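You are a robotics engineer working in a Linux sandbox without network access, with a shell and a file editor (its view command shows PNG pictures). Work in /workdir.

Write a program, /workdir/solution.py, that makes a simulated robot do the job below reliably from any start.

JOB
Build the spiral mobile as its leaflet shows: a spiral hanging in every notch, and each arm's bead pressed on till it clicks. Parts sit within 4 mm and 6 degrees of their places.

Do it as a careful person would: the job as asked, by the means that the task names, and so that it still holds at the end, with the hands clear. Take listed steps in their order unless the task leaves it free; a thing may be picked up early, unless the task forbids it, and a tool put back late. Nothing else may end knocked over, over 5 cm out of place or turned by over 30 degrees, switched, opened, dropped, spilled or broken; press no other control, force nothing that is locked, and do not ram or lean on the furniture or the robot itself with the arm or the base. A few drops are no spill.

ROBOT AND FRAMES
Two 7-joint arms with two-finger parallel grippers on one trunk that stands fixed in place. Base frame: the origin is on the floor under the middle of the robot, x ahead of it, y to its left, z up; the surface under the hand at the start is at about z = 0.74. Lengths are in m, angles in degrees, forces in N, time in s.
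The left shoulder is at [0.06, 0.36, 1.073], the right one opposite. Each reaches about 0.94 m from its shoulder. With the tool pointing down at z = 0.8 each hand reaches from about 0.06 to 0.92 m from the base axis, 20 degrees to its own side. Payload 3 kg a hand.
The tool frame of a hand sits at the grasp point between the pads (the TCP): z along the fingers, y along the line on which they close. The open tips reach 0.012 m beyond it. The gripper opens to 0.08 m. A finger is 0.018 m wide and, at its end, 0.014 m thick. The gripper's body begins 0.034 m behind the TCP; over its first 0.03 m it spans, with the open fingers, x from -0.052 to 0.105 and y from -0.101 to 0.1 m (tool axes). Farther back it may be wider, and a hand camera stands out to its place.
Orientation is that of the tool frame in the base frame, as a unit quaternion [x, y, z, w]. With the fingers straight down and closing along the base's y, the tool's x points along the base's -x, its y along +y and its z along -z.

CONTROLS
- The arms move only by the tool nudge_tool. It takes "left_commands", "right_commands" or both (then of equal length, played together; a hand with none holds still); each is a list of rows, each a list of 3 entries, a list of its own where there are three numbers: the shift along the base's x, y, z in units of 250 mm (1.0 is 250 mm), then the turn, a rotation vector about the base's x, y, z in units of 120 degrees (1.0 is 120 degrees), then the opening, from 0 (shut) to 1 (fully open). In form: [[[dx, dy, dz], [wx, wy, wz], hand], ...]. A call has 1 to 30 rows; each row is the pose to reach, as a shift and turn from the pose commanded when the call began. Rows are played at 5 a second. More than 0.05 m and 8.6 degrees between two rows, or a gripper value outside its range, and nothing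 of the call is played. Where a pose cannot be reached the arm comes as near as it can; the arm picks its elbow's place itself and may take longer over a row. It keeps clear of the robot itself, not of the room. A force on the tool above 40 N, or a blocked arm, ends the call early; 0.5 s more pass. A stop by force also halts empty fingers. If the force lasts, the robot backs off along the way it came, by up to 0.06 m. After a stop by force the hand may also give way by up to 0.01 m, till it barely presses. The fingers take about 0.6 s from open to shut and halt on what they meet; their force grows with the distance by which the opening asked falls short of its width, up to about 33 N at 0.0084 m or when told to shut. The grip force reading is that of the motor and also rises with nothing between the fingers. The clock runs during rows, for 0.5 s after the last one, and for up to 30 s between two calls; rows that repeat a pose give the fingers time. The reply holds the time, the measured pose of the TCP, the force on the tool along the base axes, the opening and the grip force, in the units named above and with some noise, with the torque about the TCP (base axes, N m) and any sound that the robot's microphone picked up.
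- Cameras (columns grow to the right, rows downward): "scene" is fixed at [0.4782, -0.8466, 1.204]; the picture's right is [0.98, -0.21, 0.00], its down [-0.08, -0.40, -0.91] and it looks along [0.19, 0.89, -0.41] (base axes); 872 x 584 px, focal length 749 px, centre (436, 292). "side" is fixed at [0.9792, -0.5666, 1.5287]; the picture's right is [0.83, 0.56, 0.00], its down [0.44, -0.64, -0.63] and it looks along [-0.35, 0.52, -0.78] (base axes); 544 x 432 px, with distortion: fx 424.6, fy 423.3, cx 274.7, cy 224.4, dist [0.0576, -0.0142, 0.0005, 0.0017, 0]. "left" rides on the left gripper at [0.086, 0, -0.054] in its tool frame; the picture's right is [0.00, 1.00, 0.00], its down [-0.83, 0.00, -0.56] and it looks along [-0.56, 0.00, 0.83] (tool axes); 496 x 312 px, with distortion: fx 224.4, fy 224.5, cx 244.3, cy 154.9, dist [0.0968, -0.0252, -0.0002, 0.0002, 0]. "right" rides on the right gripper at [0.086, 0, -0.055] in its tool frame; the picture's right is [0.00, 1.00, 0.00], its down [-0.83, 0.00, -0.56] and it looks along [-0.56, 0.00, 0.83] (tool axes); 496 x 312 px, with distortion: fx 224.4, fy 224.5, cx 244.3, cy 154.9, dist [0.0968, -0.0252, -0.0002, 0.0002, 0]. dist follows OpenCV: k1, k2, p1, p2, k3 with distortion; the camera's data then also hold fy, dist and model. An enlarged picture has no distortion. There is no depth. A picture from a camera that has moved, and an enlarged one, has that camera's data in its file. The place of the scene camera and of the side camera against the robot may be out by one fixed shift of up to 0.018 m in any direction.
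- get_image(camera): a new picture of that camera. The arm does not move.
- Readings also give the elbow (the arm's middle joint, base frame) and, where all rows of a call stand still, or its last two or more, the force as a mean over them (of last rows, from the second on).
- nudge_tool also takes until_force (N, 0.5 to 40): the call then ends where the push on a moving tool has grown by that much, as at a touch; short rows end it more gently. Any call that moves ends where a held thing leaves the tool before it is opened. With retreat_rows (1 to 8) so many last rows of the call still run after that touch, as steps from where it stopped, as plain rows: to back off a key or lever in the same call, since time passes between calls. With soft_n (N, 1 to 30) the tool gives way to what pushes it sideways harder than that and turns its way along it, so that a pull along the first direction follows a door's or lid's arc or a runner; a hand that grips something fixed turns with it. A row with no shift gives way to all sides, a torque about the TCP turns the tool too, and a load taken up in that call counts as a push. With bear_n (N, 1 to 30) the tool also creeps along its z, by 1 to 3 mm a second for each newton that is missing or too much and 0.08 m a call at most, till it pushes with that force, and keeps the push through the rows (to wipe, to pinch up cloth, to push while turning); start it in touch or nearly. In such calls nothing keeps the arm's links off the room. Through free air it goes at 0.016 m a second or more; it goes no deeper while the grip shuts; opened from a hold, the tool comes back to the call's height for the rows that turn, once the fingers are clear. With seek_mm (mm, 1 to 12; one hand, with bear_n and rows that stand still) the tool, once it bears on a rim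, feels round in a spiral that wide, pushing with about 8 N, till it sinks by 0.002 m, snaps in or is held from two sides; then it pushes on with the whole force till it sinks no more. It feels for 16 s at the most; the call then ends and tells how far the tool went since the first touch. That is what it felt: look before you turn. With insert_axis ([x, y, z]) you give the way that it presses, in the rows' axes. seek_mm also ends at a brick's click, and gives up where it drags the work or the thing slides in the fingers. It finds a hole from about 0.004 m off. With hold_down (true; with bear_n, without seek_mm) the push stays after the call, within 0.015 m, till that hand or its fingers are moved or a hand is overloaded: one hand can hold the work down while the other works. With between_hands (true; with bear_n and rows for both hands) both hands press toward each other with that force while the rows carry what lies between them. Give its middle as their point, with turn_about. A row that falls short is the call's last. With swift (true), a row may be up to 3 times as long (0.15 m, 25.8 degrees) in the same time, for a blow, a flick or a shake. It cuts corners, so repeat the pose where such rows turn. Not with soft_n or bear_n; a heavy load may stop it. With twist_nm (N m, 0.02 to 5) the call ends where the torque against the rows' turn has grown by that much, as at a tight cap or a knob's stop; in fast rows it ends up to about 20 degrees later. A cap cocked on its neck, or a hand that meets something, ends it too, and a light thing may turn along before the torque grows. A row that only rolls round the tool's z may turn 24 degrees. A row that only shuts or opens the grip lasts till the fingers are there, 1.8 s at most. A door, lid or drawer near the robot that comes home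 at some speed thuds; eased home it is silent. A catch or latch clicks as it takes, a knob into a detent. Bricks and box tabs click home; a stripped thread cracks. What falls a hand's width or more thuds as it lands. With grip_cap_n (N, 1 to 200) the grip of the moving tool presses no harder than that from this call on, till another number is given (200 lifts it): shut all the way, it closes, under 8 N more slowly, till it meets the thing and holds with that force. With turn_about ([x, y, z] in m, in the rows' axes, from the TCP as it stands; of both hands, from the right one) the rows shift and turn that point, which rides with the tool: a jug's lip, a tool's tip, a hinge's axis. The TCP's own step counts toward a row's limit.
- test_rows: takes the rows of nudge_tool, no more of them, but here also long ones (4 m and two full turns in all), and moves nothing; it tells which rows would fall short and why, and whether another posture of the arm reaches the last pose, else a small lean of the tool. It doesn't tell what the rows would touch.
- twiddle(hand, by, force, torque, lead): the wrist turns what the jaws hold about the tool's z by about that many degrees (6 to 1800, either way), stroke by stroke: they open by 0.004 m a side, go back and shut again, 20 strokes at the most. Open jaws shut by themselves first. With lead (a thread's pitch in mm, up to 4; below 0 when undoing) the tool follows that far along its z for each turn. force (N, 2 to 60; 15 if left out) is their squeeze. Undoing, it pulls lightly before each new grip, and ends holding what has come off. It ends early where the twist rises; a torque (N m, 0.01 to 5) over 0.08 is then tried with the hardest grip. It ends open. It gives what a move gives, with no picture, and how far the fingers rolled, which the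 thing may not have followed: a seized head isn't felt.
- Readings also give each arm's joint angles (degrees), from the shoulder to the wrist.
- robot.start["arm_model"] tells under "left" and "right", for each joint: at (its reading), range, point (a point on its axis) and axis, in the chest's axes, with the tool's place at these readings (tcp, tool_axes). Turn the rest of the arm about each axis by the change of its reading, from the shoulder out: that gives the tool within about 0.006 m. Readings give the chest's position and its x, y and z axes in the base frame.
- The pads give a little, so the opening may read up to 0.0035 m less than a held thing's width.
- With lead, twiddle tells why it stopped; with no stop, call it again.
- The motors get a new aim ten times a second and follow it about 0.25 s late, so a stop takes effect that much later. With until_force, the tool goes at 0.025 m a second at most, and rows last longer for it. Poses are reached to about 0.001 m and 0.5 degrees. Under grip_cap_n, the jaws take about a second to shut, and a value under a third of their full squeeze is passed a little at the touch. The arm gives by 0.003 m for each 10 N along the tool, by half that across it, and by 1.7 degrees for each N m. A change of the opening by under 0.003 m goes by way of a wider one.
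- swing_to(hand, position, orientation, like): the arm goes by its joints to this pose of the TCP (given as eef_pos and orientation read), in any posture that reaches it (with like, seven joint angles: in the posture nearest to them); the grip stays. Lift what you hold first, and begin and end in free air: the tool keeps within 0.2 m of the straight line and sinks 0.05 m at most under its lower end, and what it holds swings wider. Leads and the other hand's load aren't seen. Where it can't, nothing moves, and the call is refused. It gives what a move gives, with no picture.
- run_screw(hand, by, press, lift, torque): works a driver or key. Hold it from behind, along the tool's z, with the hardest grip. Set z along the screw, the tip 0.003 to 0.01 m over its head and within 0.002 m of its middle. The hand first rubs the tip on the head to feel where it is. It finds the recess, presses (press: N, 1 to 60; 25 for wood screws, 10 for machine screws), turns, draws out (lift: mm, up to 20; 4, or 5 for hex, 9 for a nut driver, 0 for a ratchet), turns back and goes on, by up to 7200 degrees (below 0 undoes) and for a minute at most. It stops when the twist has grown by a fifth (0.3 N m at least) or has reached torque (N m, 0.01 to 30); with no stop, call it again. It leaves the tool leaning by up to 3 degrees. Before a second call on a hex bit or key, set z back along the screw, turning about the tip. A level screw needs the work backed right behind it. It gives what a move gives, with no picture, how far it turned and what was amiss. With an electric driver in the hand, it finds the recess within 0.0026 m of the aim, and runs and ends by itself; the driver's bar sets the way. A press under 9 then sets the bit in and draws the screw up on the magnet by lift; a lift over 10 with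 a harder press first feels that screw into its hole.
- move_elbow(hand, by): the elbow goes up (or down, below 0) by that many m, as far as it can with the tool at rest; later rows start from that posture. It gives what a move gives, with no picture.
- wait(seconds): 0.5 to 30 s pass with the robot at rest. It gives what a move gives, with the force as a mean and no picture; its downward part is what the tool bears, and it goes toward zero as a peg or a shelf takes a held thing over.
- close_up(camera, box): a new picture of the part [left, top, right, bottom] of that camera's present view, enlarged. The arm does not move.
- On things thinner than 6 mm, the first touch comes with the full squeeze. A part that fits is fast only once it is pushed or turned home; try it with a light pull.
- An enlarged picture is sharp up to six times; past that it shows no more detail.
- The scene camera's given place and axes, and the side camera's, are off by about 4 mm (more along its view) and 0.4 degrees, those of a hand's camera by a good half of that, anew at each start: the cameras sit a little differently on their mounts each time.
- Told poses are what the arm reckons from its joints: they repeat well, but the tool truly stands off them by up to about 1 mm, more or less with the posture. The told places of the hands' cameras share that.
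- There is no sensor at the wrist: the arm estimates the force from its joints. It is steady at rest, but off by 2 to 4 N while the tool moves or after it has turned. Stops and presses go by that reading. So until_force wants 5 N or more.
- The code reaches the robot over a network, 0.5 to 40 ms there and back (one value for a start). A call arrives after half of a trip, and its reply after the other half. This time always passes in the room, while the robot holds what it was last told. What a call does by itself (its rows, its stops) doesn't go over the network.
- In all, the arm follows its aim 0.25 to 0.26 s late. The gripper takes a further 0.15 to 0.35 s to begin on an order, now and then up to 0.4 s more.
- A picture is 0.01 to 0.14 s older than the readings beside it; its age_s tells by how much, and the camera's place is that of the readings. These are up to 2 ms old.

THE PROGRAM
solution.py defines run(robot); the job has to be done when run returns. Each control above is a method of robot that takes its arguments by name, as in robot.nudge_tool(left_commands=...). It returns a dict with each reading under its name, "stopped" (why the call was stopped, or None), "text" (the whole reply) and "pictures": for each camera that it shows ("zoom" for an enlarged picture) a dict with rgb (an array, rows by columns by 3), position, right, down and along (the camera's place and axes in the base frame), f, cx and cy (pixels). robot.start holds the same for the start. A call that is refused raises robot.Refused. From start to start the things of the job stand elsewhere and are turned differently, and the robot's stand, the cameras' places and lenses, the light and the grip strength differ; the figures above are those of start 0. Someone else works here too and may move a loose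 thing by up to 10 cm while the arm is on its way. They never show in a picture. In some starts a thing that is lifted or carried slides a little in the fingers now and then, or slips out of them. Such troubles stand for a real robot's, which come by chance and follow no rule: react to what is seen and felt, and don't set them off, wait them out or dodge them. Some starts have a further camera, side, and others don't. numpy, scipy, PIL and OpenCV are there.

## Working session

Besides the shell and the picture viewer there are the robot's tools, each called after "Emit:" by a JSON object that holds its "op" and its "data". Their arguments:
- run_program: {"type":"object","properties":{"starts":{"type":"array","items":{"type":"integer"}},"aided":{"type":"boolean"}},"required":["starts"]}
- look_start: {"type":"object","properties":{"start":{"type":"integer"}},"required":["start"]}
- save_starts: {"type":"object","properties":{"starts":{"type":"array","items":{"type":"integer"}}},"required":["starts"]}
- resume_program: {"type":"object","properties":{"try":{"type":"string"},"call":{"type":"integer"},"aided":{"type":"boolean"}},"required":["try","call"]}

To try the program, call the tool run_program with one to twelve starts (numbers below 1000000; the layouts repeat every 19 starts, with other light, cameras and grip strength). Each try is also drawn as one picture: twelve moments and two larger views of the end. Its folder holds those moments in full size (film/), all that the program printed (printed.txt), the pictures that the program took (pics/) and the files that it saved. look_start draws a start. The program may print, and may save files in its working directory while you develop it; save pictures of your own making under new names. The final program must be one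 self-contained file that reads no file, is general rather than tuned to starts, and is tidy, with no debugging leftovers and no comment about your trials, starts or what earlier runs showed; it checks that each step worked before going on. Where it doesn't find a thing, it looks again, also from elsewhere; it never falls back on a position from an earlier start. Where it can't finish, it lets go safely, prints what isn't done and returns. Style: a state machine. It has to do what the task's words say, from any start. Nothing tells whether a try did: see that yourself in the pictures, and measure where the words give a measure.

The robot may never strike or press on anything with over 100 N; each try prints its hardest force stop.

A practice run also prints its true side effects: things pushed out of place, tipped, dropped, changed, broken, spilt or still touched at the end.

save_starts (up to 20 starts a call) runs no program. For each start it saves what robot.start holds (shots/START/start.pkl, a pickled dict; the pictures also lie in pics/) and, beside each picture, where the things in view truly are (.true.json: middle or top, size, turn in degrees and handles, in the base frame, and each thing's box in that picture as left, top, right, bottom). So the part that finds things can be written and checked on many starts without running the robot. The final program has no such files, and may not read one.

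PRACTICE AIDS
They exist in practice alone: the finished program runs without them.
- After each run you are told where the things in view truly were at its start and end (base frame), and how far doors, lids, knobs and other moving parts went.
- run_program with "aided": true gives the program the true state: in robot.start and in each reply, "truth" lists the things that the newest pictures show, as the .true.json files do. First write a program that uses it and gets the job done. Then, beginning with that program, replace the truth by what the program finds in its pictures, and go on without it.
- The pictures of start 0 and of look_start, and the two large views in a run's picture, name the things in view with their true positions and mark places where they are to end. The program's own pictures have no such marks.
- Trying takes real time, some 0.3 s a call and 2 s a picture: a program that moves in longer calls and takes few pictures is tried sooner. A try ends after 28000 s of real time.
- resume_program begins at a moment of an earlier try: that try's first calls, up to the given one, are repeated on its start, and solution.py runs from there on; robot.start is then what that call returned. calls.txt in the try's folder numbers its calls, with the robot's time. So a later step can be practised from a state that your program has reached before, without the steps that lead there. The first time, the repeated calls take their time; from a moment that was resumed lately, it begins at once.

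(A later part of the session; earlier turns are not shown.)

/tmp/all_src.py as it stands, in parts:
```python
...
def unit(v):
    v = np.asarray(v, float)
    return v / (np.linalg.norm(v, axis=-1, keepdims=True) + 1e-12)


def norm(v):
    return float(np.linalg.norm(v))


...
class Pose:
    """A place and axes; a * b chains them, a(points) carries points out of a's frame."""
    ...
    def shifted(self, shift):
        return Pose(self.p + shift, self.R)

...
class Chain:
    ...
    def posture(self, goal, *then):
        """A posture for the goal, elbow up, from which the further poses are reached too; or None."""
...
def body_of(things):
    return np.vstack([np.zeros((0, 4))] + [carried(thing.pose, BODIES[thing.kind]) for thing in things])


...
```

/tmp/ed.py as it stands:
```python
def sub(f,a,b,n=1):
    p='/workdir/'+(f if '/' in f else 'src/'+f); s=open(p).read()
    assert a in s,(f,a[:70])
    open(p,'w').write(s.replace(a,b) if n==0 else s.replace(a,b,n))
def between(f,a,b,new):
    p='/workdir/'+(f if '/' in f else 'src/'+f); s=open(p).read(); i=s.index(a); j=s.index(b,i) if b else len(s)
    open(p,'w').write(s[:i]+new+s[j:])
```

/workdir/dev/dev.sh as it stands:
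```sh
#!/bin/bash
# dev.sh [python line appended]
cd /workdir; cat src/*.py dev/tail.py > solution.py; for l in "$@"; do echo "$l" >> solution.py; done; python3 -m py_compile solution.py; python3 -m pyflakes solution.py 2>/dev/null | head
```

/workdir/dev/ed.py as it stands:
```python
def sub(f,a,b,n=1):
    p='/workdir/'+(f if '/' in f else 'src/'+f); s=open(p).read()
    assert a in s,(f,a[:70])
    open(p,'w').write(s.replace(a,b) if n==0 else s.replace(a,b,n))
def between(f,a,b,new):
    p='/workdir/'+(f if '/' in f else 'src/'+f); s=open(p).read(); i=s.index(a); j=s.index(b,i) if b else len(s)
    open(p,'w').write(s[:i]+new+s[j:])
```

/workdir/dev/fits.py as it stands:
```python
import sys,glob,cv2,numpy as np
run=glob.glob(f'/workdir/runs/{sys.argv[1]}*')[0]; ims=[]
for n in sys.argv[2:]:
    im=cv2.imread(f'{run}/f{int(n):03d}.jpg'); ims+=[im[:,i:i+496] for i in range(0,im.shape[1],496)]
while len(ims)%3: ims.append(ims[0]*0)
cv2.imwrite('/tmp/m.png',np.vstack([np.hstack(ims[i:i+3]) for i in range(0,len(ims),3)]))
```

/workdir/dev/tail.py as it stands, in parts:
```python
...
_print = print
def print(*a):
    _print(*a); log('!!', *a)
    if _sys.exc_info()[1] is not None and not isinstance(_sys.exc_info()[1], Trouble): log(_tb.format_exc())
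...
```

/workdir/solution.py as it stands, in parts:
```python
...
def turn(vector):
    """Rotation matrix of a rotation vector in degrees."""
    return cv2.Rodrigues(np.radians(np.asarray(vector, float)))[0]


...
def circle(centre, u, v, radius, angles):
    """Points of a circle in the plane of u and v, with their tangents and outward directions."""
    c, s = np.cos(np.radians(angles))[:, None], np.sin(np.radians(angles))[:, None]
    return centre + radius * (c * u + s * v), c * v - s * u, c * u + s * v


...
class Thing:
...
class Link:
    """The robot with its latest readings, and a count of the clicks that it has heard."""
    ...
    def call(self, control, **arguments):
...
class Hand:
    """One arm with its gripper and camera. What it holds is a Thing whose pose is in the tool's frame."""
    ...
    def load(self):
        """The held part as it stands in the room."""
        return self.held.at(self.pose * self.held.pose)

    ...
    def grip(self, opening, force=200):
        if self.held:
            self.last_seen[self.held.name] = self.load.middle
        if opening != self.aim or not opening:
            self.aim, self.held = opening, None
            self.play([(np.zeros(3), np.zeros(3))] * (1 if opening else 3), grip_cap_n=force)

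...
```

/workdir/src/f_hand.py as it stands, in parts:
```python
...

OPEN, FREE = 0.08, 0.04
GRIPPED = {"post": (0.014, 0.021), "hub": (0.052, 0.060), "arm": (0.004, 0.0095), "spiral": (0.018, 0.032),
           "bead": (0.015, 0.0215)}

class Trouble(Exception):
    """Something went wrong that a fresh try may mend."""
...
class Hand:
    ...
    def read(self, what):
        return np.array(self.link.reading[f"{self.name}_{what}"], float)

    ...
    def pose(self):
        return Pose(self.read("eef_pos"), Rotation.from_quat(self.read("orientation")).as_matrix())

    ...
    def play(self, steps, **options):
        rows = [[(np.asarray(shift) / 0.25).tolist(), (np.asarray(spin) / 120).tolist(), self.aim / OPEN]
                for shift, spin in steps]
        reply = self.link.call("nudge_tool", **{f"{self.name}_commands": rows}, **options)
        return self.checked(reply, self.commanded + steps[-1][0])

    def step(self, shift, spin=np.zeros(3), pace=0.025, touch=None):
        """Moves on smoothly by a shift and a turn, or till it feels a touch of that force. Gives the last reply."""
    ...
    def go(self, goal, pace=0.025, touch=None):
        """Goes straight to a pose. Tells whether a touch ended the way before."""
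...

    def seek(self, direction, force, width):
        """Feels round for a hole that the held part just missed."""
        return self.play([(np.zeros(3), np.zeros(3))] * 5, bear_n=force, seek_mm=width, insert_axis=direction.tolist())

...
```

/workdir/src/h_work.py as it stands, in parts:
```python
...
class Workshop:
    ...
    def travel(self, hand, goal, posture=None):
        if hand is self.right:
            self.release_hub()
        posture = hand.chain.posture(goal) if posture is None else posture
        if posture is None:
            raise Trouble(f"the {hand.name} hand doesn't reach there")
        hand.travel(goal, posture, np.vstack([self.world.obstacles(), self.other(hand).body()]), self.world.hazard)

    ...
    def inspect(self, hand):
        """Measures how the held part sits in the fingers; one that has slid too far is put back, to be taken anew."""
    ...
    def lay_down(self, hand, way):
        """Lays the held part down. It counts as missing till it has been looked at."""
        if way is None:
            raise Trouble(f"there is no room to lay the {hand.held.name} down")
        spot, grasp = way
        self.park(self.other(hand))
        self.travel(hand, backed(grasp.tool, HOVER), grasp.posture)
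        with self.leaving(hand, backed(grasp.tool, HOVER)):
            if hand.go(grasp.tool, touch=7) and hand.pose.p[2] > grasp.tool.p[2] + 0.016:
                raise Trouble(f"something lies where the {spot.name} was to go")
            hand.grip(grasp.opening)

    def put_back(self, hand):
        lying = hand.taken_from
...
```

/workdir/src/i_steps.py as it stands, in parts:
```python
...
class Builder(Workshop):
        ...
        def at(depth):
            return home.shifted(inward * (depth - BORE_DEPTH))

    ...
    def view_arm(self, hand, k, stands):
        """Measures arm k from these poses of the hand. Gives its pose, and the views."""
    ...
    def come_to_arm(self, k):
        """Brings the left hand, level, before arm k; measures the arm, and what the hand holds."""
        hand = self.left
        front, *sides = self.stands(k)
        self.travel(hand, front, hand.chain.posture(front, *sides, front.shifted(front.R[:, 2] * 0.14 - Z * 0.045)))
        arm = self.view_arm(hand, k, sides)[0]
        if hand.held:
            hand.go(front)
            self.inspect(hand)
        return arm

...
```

```bash
cd /workdir && python3 dev/fits.py 039_start68 75 77 82 103 && sed -n '520,529p' runs/039_start68/log.txt | cut -c1-330; grep "put_back\|lay_down" runs/039_start68/log.txt | grep "stopped in" | cut -c1-100 | head -20
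```

```text
== put_back ['left'] real=506
[482] t=697 nudge l glide<cross_to<travel<travel p=[0.4584, 0.099, 0.8897] F=[0.7, -1.5, -2.6] o=0.0269 q=[59, 17, -7, 137, -76, 68, -59]  
[483] t=700 nudge l glide<cross_to<travel<travel p=[0.4817, 0.1941, 0.8757] F=[2.8, -3.2, -2.5] o=0.0269 q=[41, 12, -9, 136, -40, 54, -105]  
[484] t=701 swing l swing_to<glide<cross_to<travel p=[0.4817, 0.1937, 0.8758] F=[3.3, 0.2, -0.4] o=0.0269 q=[32, 12, 0, 136, -42, 55, -104]  
[485] t=703 nudge l glide<cross_to<travel<travel p=[0.5228, 0.3089, 0.8639] F=[1.1, 0.3, -0.2] o=0.0269 q=[8, 8, -2, 144, 0, 27, -155]  
[486] t=705 nudge l step<go<lay_down<put_back p=[0.5233, 0.3097, 0.8401] F=[-1.9, 0.7, 0.9] o=0.0266 q=[8, 12, -2, 144, 0, 24, -155] stopped in row 2 (left hand): the force on the tool changed by as much as was asked; the c 
[487] t=706 nudge l step<go<leaving<lay_down p=[0.5215, 0.3096, 0.8639] F=[1.0, 0.9, -0.2] o=0.0266 q=[8, 8, -1, 145, 0, 27, -156]  
   trouble in put_back something lies where the orange spiral was to go
   trouble in hang_inner something lies where the orange spiral was to go
!! Trouble with the inner spirals: something lies where the orange spiral was to go.
[39] t=56 nudge l step<go<lay_down<relay p=[0.5, 0.0795, 0.7566] F=[0.6, 1.6, -0.5] o=0.0178 q=[35, 
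[486] t=705 nudge l step<go<lay_down<put_back p=[0.5233, 0.3097, 0.8401] F=[-1.9, 0.7, 0.9] o=0.0266
[520] t=754 nudge l step<go<lay_down<put_back p=[0.5228, 0.3103, 0.8394] F=[-0.1, 0.0, 0.4] o=0.0266
[554] t=802 nudge l step<go<lay_down<put_back p=[0.5226, 0.3098, 0.8389] F=[-0.7, 0.0, -0.4] o=0.026
[558] t=808 nudge l step<go<lay_down<put_back p=[0.5227, 0.3095, 0.838] F=[2.5, -1.6, -0.7] o=0.0266
[561] t=812 nudge l step<go<lay_down<put_back p=[0.5227, 0.3101, 0.8373] F=[2.2, -1.3, -0.3] o=0.026
[564] t=817 nudge l step<go<lay_down<put_back p=[0.522, 0.3096, 0.8361] F=[-0.5, 2.5, 3.3] o=0.0266 
[598] t=866 nudge l step<go<lay_down<put_back p=[0.5233, 0.3099, 0.8322] F=[-1.5, -1.5, -1.4] o=0.02
[632] t=917 nudge l step<go<lay_down<put_back p=[0.5222, 0.3096, 0.8296] F=[-2.0, 0.1, -1.9] o=0.026
[666] t=968 nudge l step<go<lay_down<put_back p=[0.5234, 0.3098, 0.8255] F=[-1.1, -0.8, -1.7] o=0.02
[669] t=976 nudge l step<go<lay_down<put_back p=[0.5216, 0.3098, 0.7678] F=[1.2, 1.6, -1.0] o=0.0266
```

View /tmp/m.png

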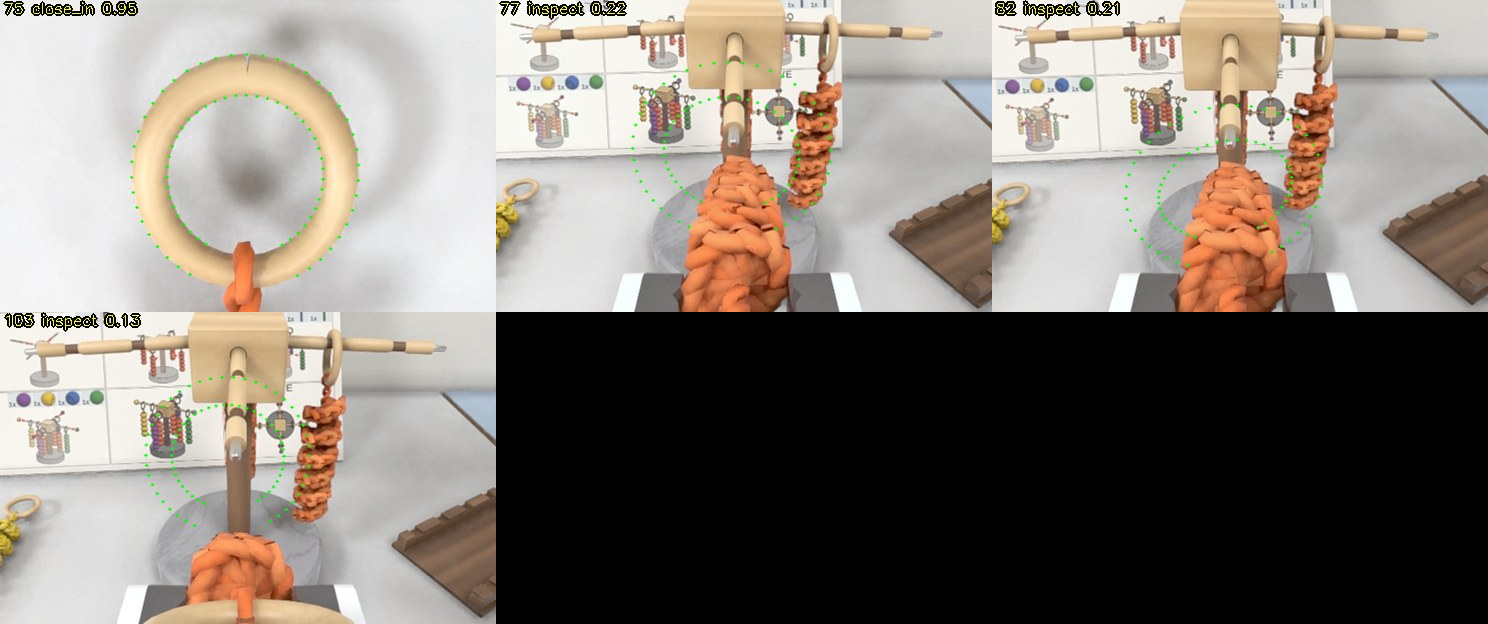

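```bash
cd /workdir && cat > /tmp/e.py <<'EOF'
exec(open('/workdir/dev/ed.py').read())
sub('src/f_hand.py','''    def seek(self, direction, force, width):
''','''    def lay_over(self, tool):
        """Brings a long part down to this pose when its far end has swung low and touches: it is tipped over that end."""
        end = max((body_of([self.held.at(tool * self.held.pose)])[:, :3] - tool.p) * [1, 1, 0], key=norm)
        height = self.pose.p[2] - tool.p[2]
        length = max(norm(end) + 0.012, height)
        self.step(Z * 0.012)
        for offset in np.linspace(length - np.sqrt(length ** 2 - height ** 2), 0, 7):
            below = tool.shifted(unit(end) * offset)
            self.go(Pose([*below.p[:2], max(self.pose.p[2] - 0.001, below.p[2])], tool.R), pace=0.004)
            self.go(below, touch=7)

    def seek(self, direction, force, width):
''')
sub('src/h_work.py','''            if hand.go(grasp.tool, touch=7) and hand.pose.p[2] > grasp.tool.p[2] + 0.016:
                raise Trouble(f"something lies where the {spot.name} was to go")
''','''            if hand.go(grasp.tool, touch=7) and hand.pose.p[2] > grasp.tool.p[2] + 0.016:
                hand.lay_over(grasp.tool)
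            if hand.pose.p[2] > grasp.tool.p[2] + 0.035:
                raise Trouble(f"something lies where the {spot.name} was to go")
''')
sub('src/i_steps.py','''        self.travel(hand, front, hand.chain.posture(front, *sides, front.shifted(front.R[:, 2] * 0.14 - Z * 0.045)))
        arm = self.view_arm(hand, k, sides)[0]
''','''        self.travel(hand, sides[0], hand.chain.posture(*sides, front, front.shifted(front.R[:, 2] * 0.14 - Z * 0.045)))
        if hand.held and hand.held.kind == "spiral":
            self.inspect(hand)
        arm = self.view_arm(hand, k, sides)[0]
''')
EOF
python3 /tmp/e.py; ls dev; grep -l "resume\|start.pkl" dev/*.py; sed -n 486,489p runs/039_start68/calls.txt | cut -c1-200; head -3 runs/039_start68/calls.txt | cut -c1-200; sed -n 262,282p src/h_work.py
```

```text
base.py
calib.py
calib2.py
dev.sh
e1.py
ed.py
exp_bead.py
exp_bead2.py
exp_bias.py
exp_drag.py
exp_drop.py
exp_fault.py
exp_rec.py
exp_right.py
fake.py
fake_more.py
fits.py
fk.sh
kin.py
last.sh
layouts.pkl
layouts.py
lib.py
links.py
maps.py
mk.sh
mont.py
mosaic.py
places.py
shots.py
showp.py
simplan.py
stuck.py
sum.sh
tail.py
tdet.py
tex.py
tfall.py
tlying.py
tpost.py
tpostfit.py
why.py
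worlds
dev/fake.py
dev/kin.py
dev/lib.py
dev/links.py
dev/shots.py
dev/simplan.py
486 705.1 s nudge_tool
487 706.0 s nudge_tool
488 708.2 s swing_to
489 709.6 s swing_to
1 1.4 s swing_to
2 1.4 s close_up
3 2.9 s swing_to
                self.blocked = self.blocked[-8:] + [grasp.tool]
                raise Trouble(f"the fingers missed the {thing.name}")
            hand.held, hand.taken_from = held, thing.at(hand.pose * held.pose)

    def inspect(self, hand):
        """Measures how the held part sits in the fingers; one that has slid too far is put back, to be taken anew."""
        load = hand.load
        view = hand.look(extent(load), 0.012)
        pose, support = load.fitted(*HELD_PLAY[load.kind], [view], hand.pose)
        if support < 0.7:
            slid, slid_support = load.fitted(*SLID_PLAY[load.kind == "bead"], [view], hand.pose)
            if slid_support > support + 0.1:
                pose, support = slid, slid_support
        if support > 0.45:
            hand.held = load.at(hand.pose.inverse() * pose)
        if support <= 0.45 or not sits_firmly(hand.held):
            self.put_back(hand)
            raise Trouble(f"the {load.name} didn't sit right in the fingers")

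    def user_of(self, thing):
        return self.left if thing.kind in ("spiral", "bead") else self.right
```

```bash
cd /workdir && cat > dev/exp_layover.py <<'EOF'

def run(robot):
    link = Link(robot); hand = Hand.__new__(Hand)
    hand.link, hand.name, hand.last_seen, hand.aim = link, "left", {}, 0
    hand.commanded = hand.pose.p
    hand.held = Thing("spiral", Pose(X * 0.045, turn(X * 180)), "orange")
    tool = Pose([*hand.pose.p[:2], 0.7538], hand.pose.R); top = hand.pose
    go0 = Hand.go; ims = []
    def go(self, goal, pace=0.025, touch=None):
        r = go0(self, goal, pace, touch)
        _print(np.round((self.pose.p - tool.p) * 1000), self.read("force"), r, self.read("opening"))
        if touch: snap()
        return r
    def snap():
        ims.append(link.call("close_up", camera="scene", box=[130, 150, 370, 310])["pictures"]["zoom"]["rgb"][::2, ::2, ::-1])
    Hand.go = go
    if hand.go(tool, touch=7): hand.lay_over(tool)
    hand.grip(0.046); hand.go(top); snap()
    ims += [ims[0] * 0] * (-len(ims) % 3)
    cv2.imwrite("lay.jpg", np.vstack([np.hstack(ims[i:i + 3]) for i in range(0, len(ims), 3)]))
EOF
cat src/*.py dev/tail.py dev/exp_layover.py > solution.py; python3 - <<'EOF'
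import json,numpy as np
j=json.load(open('/workdir/runs/039_start68/pics/000_scene.json')) if __import__('os').path.exists('/workdir/runs/039_start68/pics/000_scene.json') else json.load(open('/workdir/start0/pics/000_scene.json'))
d=np.array([.52,.31,.78])-j['position']; print(j['cx']+j['f']*d@j['right']/(d@j['along']), j['cy']+j['f']*d@j['down']/(d@j['along']))
EOF
```

```text
320.261442971636 262.36472178261505
```

```bash
cd /workdir && sed -i 's/box=\[130, 150, 370, 310\]/box=[230, 190, 410, 310]/' dev/exp_layover.py && cat src/*.py dev/tail.py dev/exp_layover.py > solution.py && python3 -m py_compile solution.py
```

```text
(no output)
```

Emit:
{"op": "resume_program", "data": {"try": "039_start68", "call": 485}}

```text
start 68: the program ran to its end; ended at 728 s after 27 calls; force stops 0; side effects: none; picture: runs/040_start68/film.png
truly, at the start (base frame, m): mobile foot middle [0.702, 0.075, 0.755], turned -3.0 degrees; mobile post middle [0.629, -0.09, 0.749], turned -96.0 degrees; mobile hub middle [0.486, -0.158, 0.762], turned 171.0 degrees; mobile arm middle [0.66, -0.177, 0.76], turned -61.0 degrees; mobile spiral middle [0.531, 0.146, 0.754], turned -86.0 degrees; mobile spiral middle [0.702, 0.356, 0.754], turned -90.0 degrees; mobile arm middle [0.678, -0.208, 0.76], turned -61.0 degrees; mobile spiral middle [0.705, 0.282, 0.754], turned -95.0 degrees; mobile spiral middle [0.508, 0.222, 0.754], turned -93.0 degrees; mobile arm middle [0.696, -0.24, 0.76], turned -61.0 degrees; mobile spiral middle [0.51, 0.307, 0.754], turned -71.0 degrees; mobile spiral middle [0.673, 0.213, 0.754], turned -92.0 degrees; mobile arm middle [0.713, -0.271, 0.76], turned -61.0 degrees; mobile spiral middle [0.777, 0.413, 0.754], turned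 -87.0 degrees; mobile spiral middle [0.58, 0.455, 0.754], turned -91.0 degrees; end bead middle [0.554, 0.09, 0.749], turned -153.0 degrees
truly, at the end (base frame, m): mobile foot middle [0.668, -0.005, 0.755], turned 89.0 degrees; mobile post middle [0.668, -0.005, 0.835], turned -90.0 degrees; mobile hub middle [0.668, -0.005, 0.926], turned -89.0 degrees; mobile arm middle [0.737, -0.005, 0.931], turned 89.0 degrees; mobile spiral middle [0.726, -0.005, 0.866], turned 90.0 degrees; mobile spiral middle [0.702, 0.356, 0.754], turned -90.0 degrees; mobile arm middle [0.668, -0.074, 0.931], turned 0.0 degrees; mobile spiral middle [0.668, -0.062, 0.866], turned 1.0 degrees; mobile spiral middle [0.508, 0.222, 0.754], turned -93.0 degrees; mobile arm middle [0.598, -0.006, 0.932], turned -90.0 degrees; mobile spiral middle [0.543, 0.319, 0.754], turned -73.0 degrees; mobile spiral middle [0.673, 0.213, 0.754], turned -92.0 degrees; mobile arm middle [0.665, 0.067, 0.931], turned -178.0 degrees; mobile spiral middle [0.777, 0.413, 0.754], turned -87.0 degrees; mobile spiral middle [0.58, 0.455, 0.754], turned -91.0 degrees; end bead middle [0.498, 0.082, 0.749], turned -113.0 degrees
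[-0.  1. 86.] [-0.2  0.8  0.1] True 0.0266
[-81. -28.  98.] [ 0.2 -0.1  1.6] False 0.0266
[-81. -27.  85.] [ 1.2  1.1 -2.3] True 0.0266
[-69. -24.  85.] [-2.   0.4 -3.3] False 0.0266
[-69. -23.  84.] [ 0.9 -0.9  0.5] True 0.0266
[-55. -19.  84.] [2.7 0.2 2.6] False 0.0266
[-54. -19.  83.] [-1.9 -1.3 -1.7] True 0.0266
[-41. -14.  82.] [-0.1 -2.4 -0.4] False 0.0266
[-42. -14.  82.] [-0.9  1.8 -1.7] True 0.0269
[-28.  -9.  81.] [ 0.6  2.5 -2.6] False 0.0266
[-27.  -9.  80.] [0.2 0.2 2.1] True 0.0266
[-14.  -4.  79.] [ 0.8 -1.3  3.6] False 0.0266
[-13.  -4.  78.] [-1.9  2.  -1.4] True 0.0269
[-1. -0. 77.] [-3.   0.4 -2.5] False 0.0269
[-1.  0. 76.] [ 1.7  0.3 -0.2] True 0.0269
[ -0.   0. 110.] [ 2.4  0.1 -0.4] False 0.0458
```

```bash
cd /workdir && cat > /tmp/e.py <<'EOF'
exec(open('/workdir/dev/ed.py').read())
between('src/f_hand.py','    def lay_over(self, tool):','    def seek(self, direction','''    def lay_over(self, tool):
        """Lays down a long part whose far end has swung low and touches: by an arc about that end, in a loose grip."""
        end = max((body_of([self.held.at(tool * self.held.pose)])[:, :3] - tool.p) * [1, 1, 0], key=norm)
        height = self.pose.p[2] - tool.p[2]
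        length = max(norm(end) + 0.012, height)
        angles = np.linspace(np.degrees(np.arcsin(height / length)), 0, 25)
        arc = circle(tool.p + unit(end) * length, -unit(end), Z, length, angles)[0]
        self.step(Z * 0.012)
        self.go(Pose(arc[0] + Z * 0.012, tool.R))
        self.go(Pose(arc[0], tool.R), pace=0.003)
        self.grip_cap(3)
        self.play([(place - self.commanded, np.zeros(3)) for place in arc], until_force=15)

''')
s=open('src/f_hand.py').read(); print(s[s.index('    def lay_over'):][:1200])
sub('src/f_hand.py','        self.grip_cap(3)\n','        self.play([(np.zeros(3), np.zeros(3))] * 3, grip_cap_n=3)\n')
sub('dev/exp_layover.py','hand.lay_over(tool)\n','hand.lay_over(tool)\n    snap(); _print(np.round((hand.pose.p - tool.p) * 1000), hand.read("force"), hand.read("opening"))\n')
EOF
python3 /tmp/e.py | tail -5; cat src/*.py dev/tail.py dev/exp_layover.py > solution.py && python3 -m py_compile solution.py
```

```text
        return self.play([(np.zeros(3), np.zeros(3))] * 5, bear_n=force, seek_mm=width, insert_axis=direction.tolist())

    def wiggle(self, axis, width):
        """Circles ever wider about a level axis, and comes back."""
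        path = circle(np.zeros(3), Z, np.cross(Z, axis), np.linspace(0.4, 1, 25)[:, None] * width, np.aran
```

Emit:
{"op": "resume_program", "data": {"try": "039_start68", "call": 485}}

```text
start 68: the program ran to its end; ended at 718 s after 11 calls; force stops 0; side effects: none; picture: runs/041_start68/film.png
truly, at the start (base frame, m): mobile foot middle [0.702, 0.075, 0.755], turned -3.0 degrees; mobile post middle [0.629, -0.09, 0.749], turned -96.0 degrees; mobile hub middle [0.486, -0.158, 0.762], turned 171.0 degrees; mobile arm middle [0.66, -0.177, 0.76], turned -61.0 degrees; mobile spiral middle [0.531, 0.146, 0.754], turned -86.0 degrees; mobile spiral middle [0.702, 0.356, 0.754], turned -90.0 degrees; mobile arm middle [0.678, -0.208, 0.76], turned -61.0 degrees; mobile spiral middle [0.705, 0.282, 0.754], turned -95.0 degrees; mobile spiral middle [0.508, 0.222, 0.754], turned -93.0 degrees; mobile arm middle [0.696, -0.24, 0.76], turned -61.0 degrees; mobile spiral middle [0.51, 0.307, 0.754], turned -71.0 degrees; mobile spiral middle [0.673, 0.213, 0.754], turned -92.0 degrees; mobile arm middle [0.713, -0.271, 0.76], turned -61.0 degrees; mobile spiral middle [0.777, 0.413, 0.754], turned -87.0 degrees; mobile spiral middle [0.58, 0.455, 0.754], turned -91.0 degrees; end bead middle [0.554, 0.09, 0.749], turned -153.0 degrees
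truly, at the end (base frame, m): mobile foot middle [0.668, -0.005, 0.755], turned 89.0 degrees; mobile post middle [0.668, -0.005, 0.835], turned -90.0 degrees; mobile hub middle [0.668, -0.005, 0.926], turned -89.0 degrees; mobile arm middle [0.737, -0.005, 0.931], turned 89.0 degrees; mobile spiral middle [0.726, -0.005, 0.866], turned 90.0 degrees; mobile spiral middle [0.702, 0.356, 0.754], turned -90.0 degrees; mobile arm middle [0.668, -0.074, 0.931], turned 0.0 degrees; mobile spiral middle [0.668, -0.062, 0.866], turned 1.0 degrees; mobile spiral middle [0.508, 0.222, 0.754], turned -93.0 degrees; mobile arm middle [0.598, -0.006, 0.932], turned -90.0 degrees; mobile spiral middle [0.506, 0.303, 0.754], turned -71.0 degrees; mobile spiral middle [0.673, 0.213, 0.754], turned -92.0 degrees; mobile arm middle [0.665, 0.067, 0.931], turned -178.0 degrees; mobile spiral middle [0.777, 0.413, 0.754], turned -87.0 degrees; mobile spiral middle [0.58, 0.455, 0.754], turned -91.0 degrees; end bead middle [0.498, 0.082, 0.749], turned -113.0 degrees
[ 0.  1. 86.] [-1.5  0.7  0.9] True 0.0266
[-83. -28.  99.] [1.  0.1 0.7] False 0.0266
[-82. -28.  86.] [1.2 1.6 2.4] False 0.0266
[1. 0. 1.] [0.7 0.7 4.4] 0.0276
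[ -0.   1. 110.] [-0.5  0.9 -2.1] False 0.0465
```

```bash
cd /workdir && cat > /tmp/e.py <<'EOF'
exec(open('/workdir/dev/ed.py').read())
sub('src/f_hand.py','''        self.play([(np.zeros(3), np.zeros(3))] * 3, grip_cap_n=3)
        self.play([(place - self.commanded, np.zeros(3)) for place in arc], until_force=15)
''','''        self.play([STILL] * 3, grip_cap_n=3)
        self.play([(place - self.commanded, np.zeros(3)) for place in arc], until_force=15)
        self.play([STILL], grip_cap_n=20)
''')
sub('src/f_hand.py','[(np.zeros(3), np.zeros(3))]','[STILL]',0)
sub('src/f_hand.py','OPEN, FREE = 0.08, 0.04\n','OPEN, FREE = 0.08, 0.04\nSTILL = (np.zeros(3), np.zeros(3))\n')
EOF
python3 /tmp/e.py; grep -n "STILL" src/f_hand.py | cut -c1-130; dev/dev.sh
```

```text
4:STILL = (np.zeros(3), np.zeros(3))
147:            self.play([STILL] * (1 if opening else 3), grip_cap_n=force)
182:        self.play([STILL] * 3, grip_cap_n=3)
184:        self.play([STILL], grip_cap_n=20)
188:        return self.play([STILL] * 5, bear_n=force, seek_mm=width, insert_axis=direction.tolist())
```

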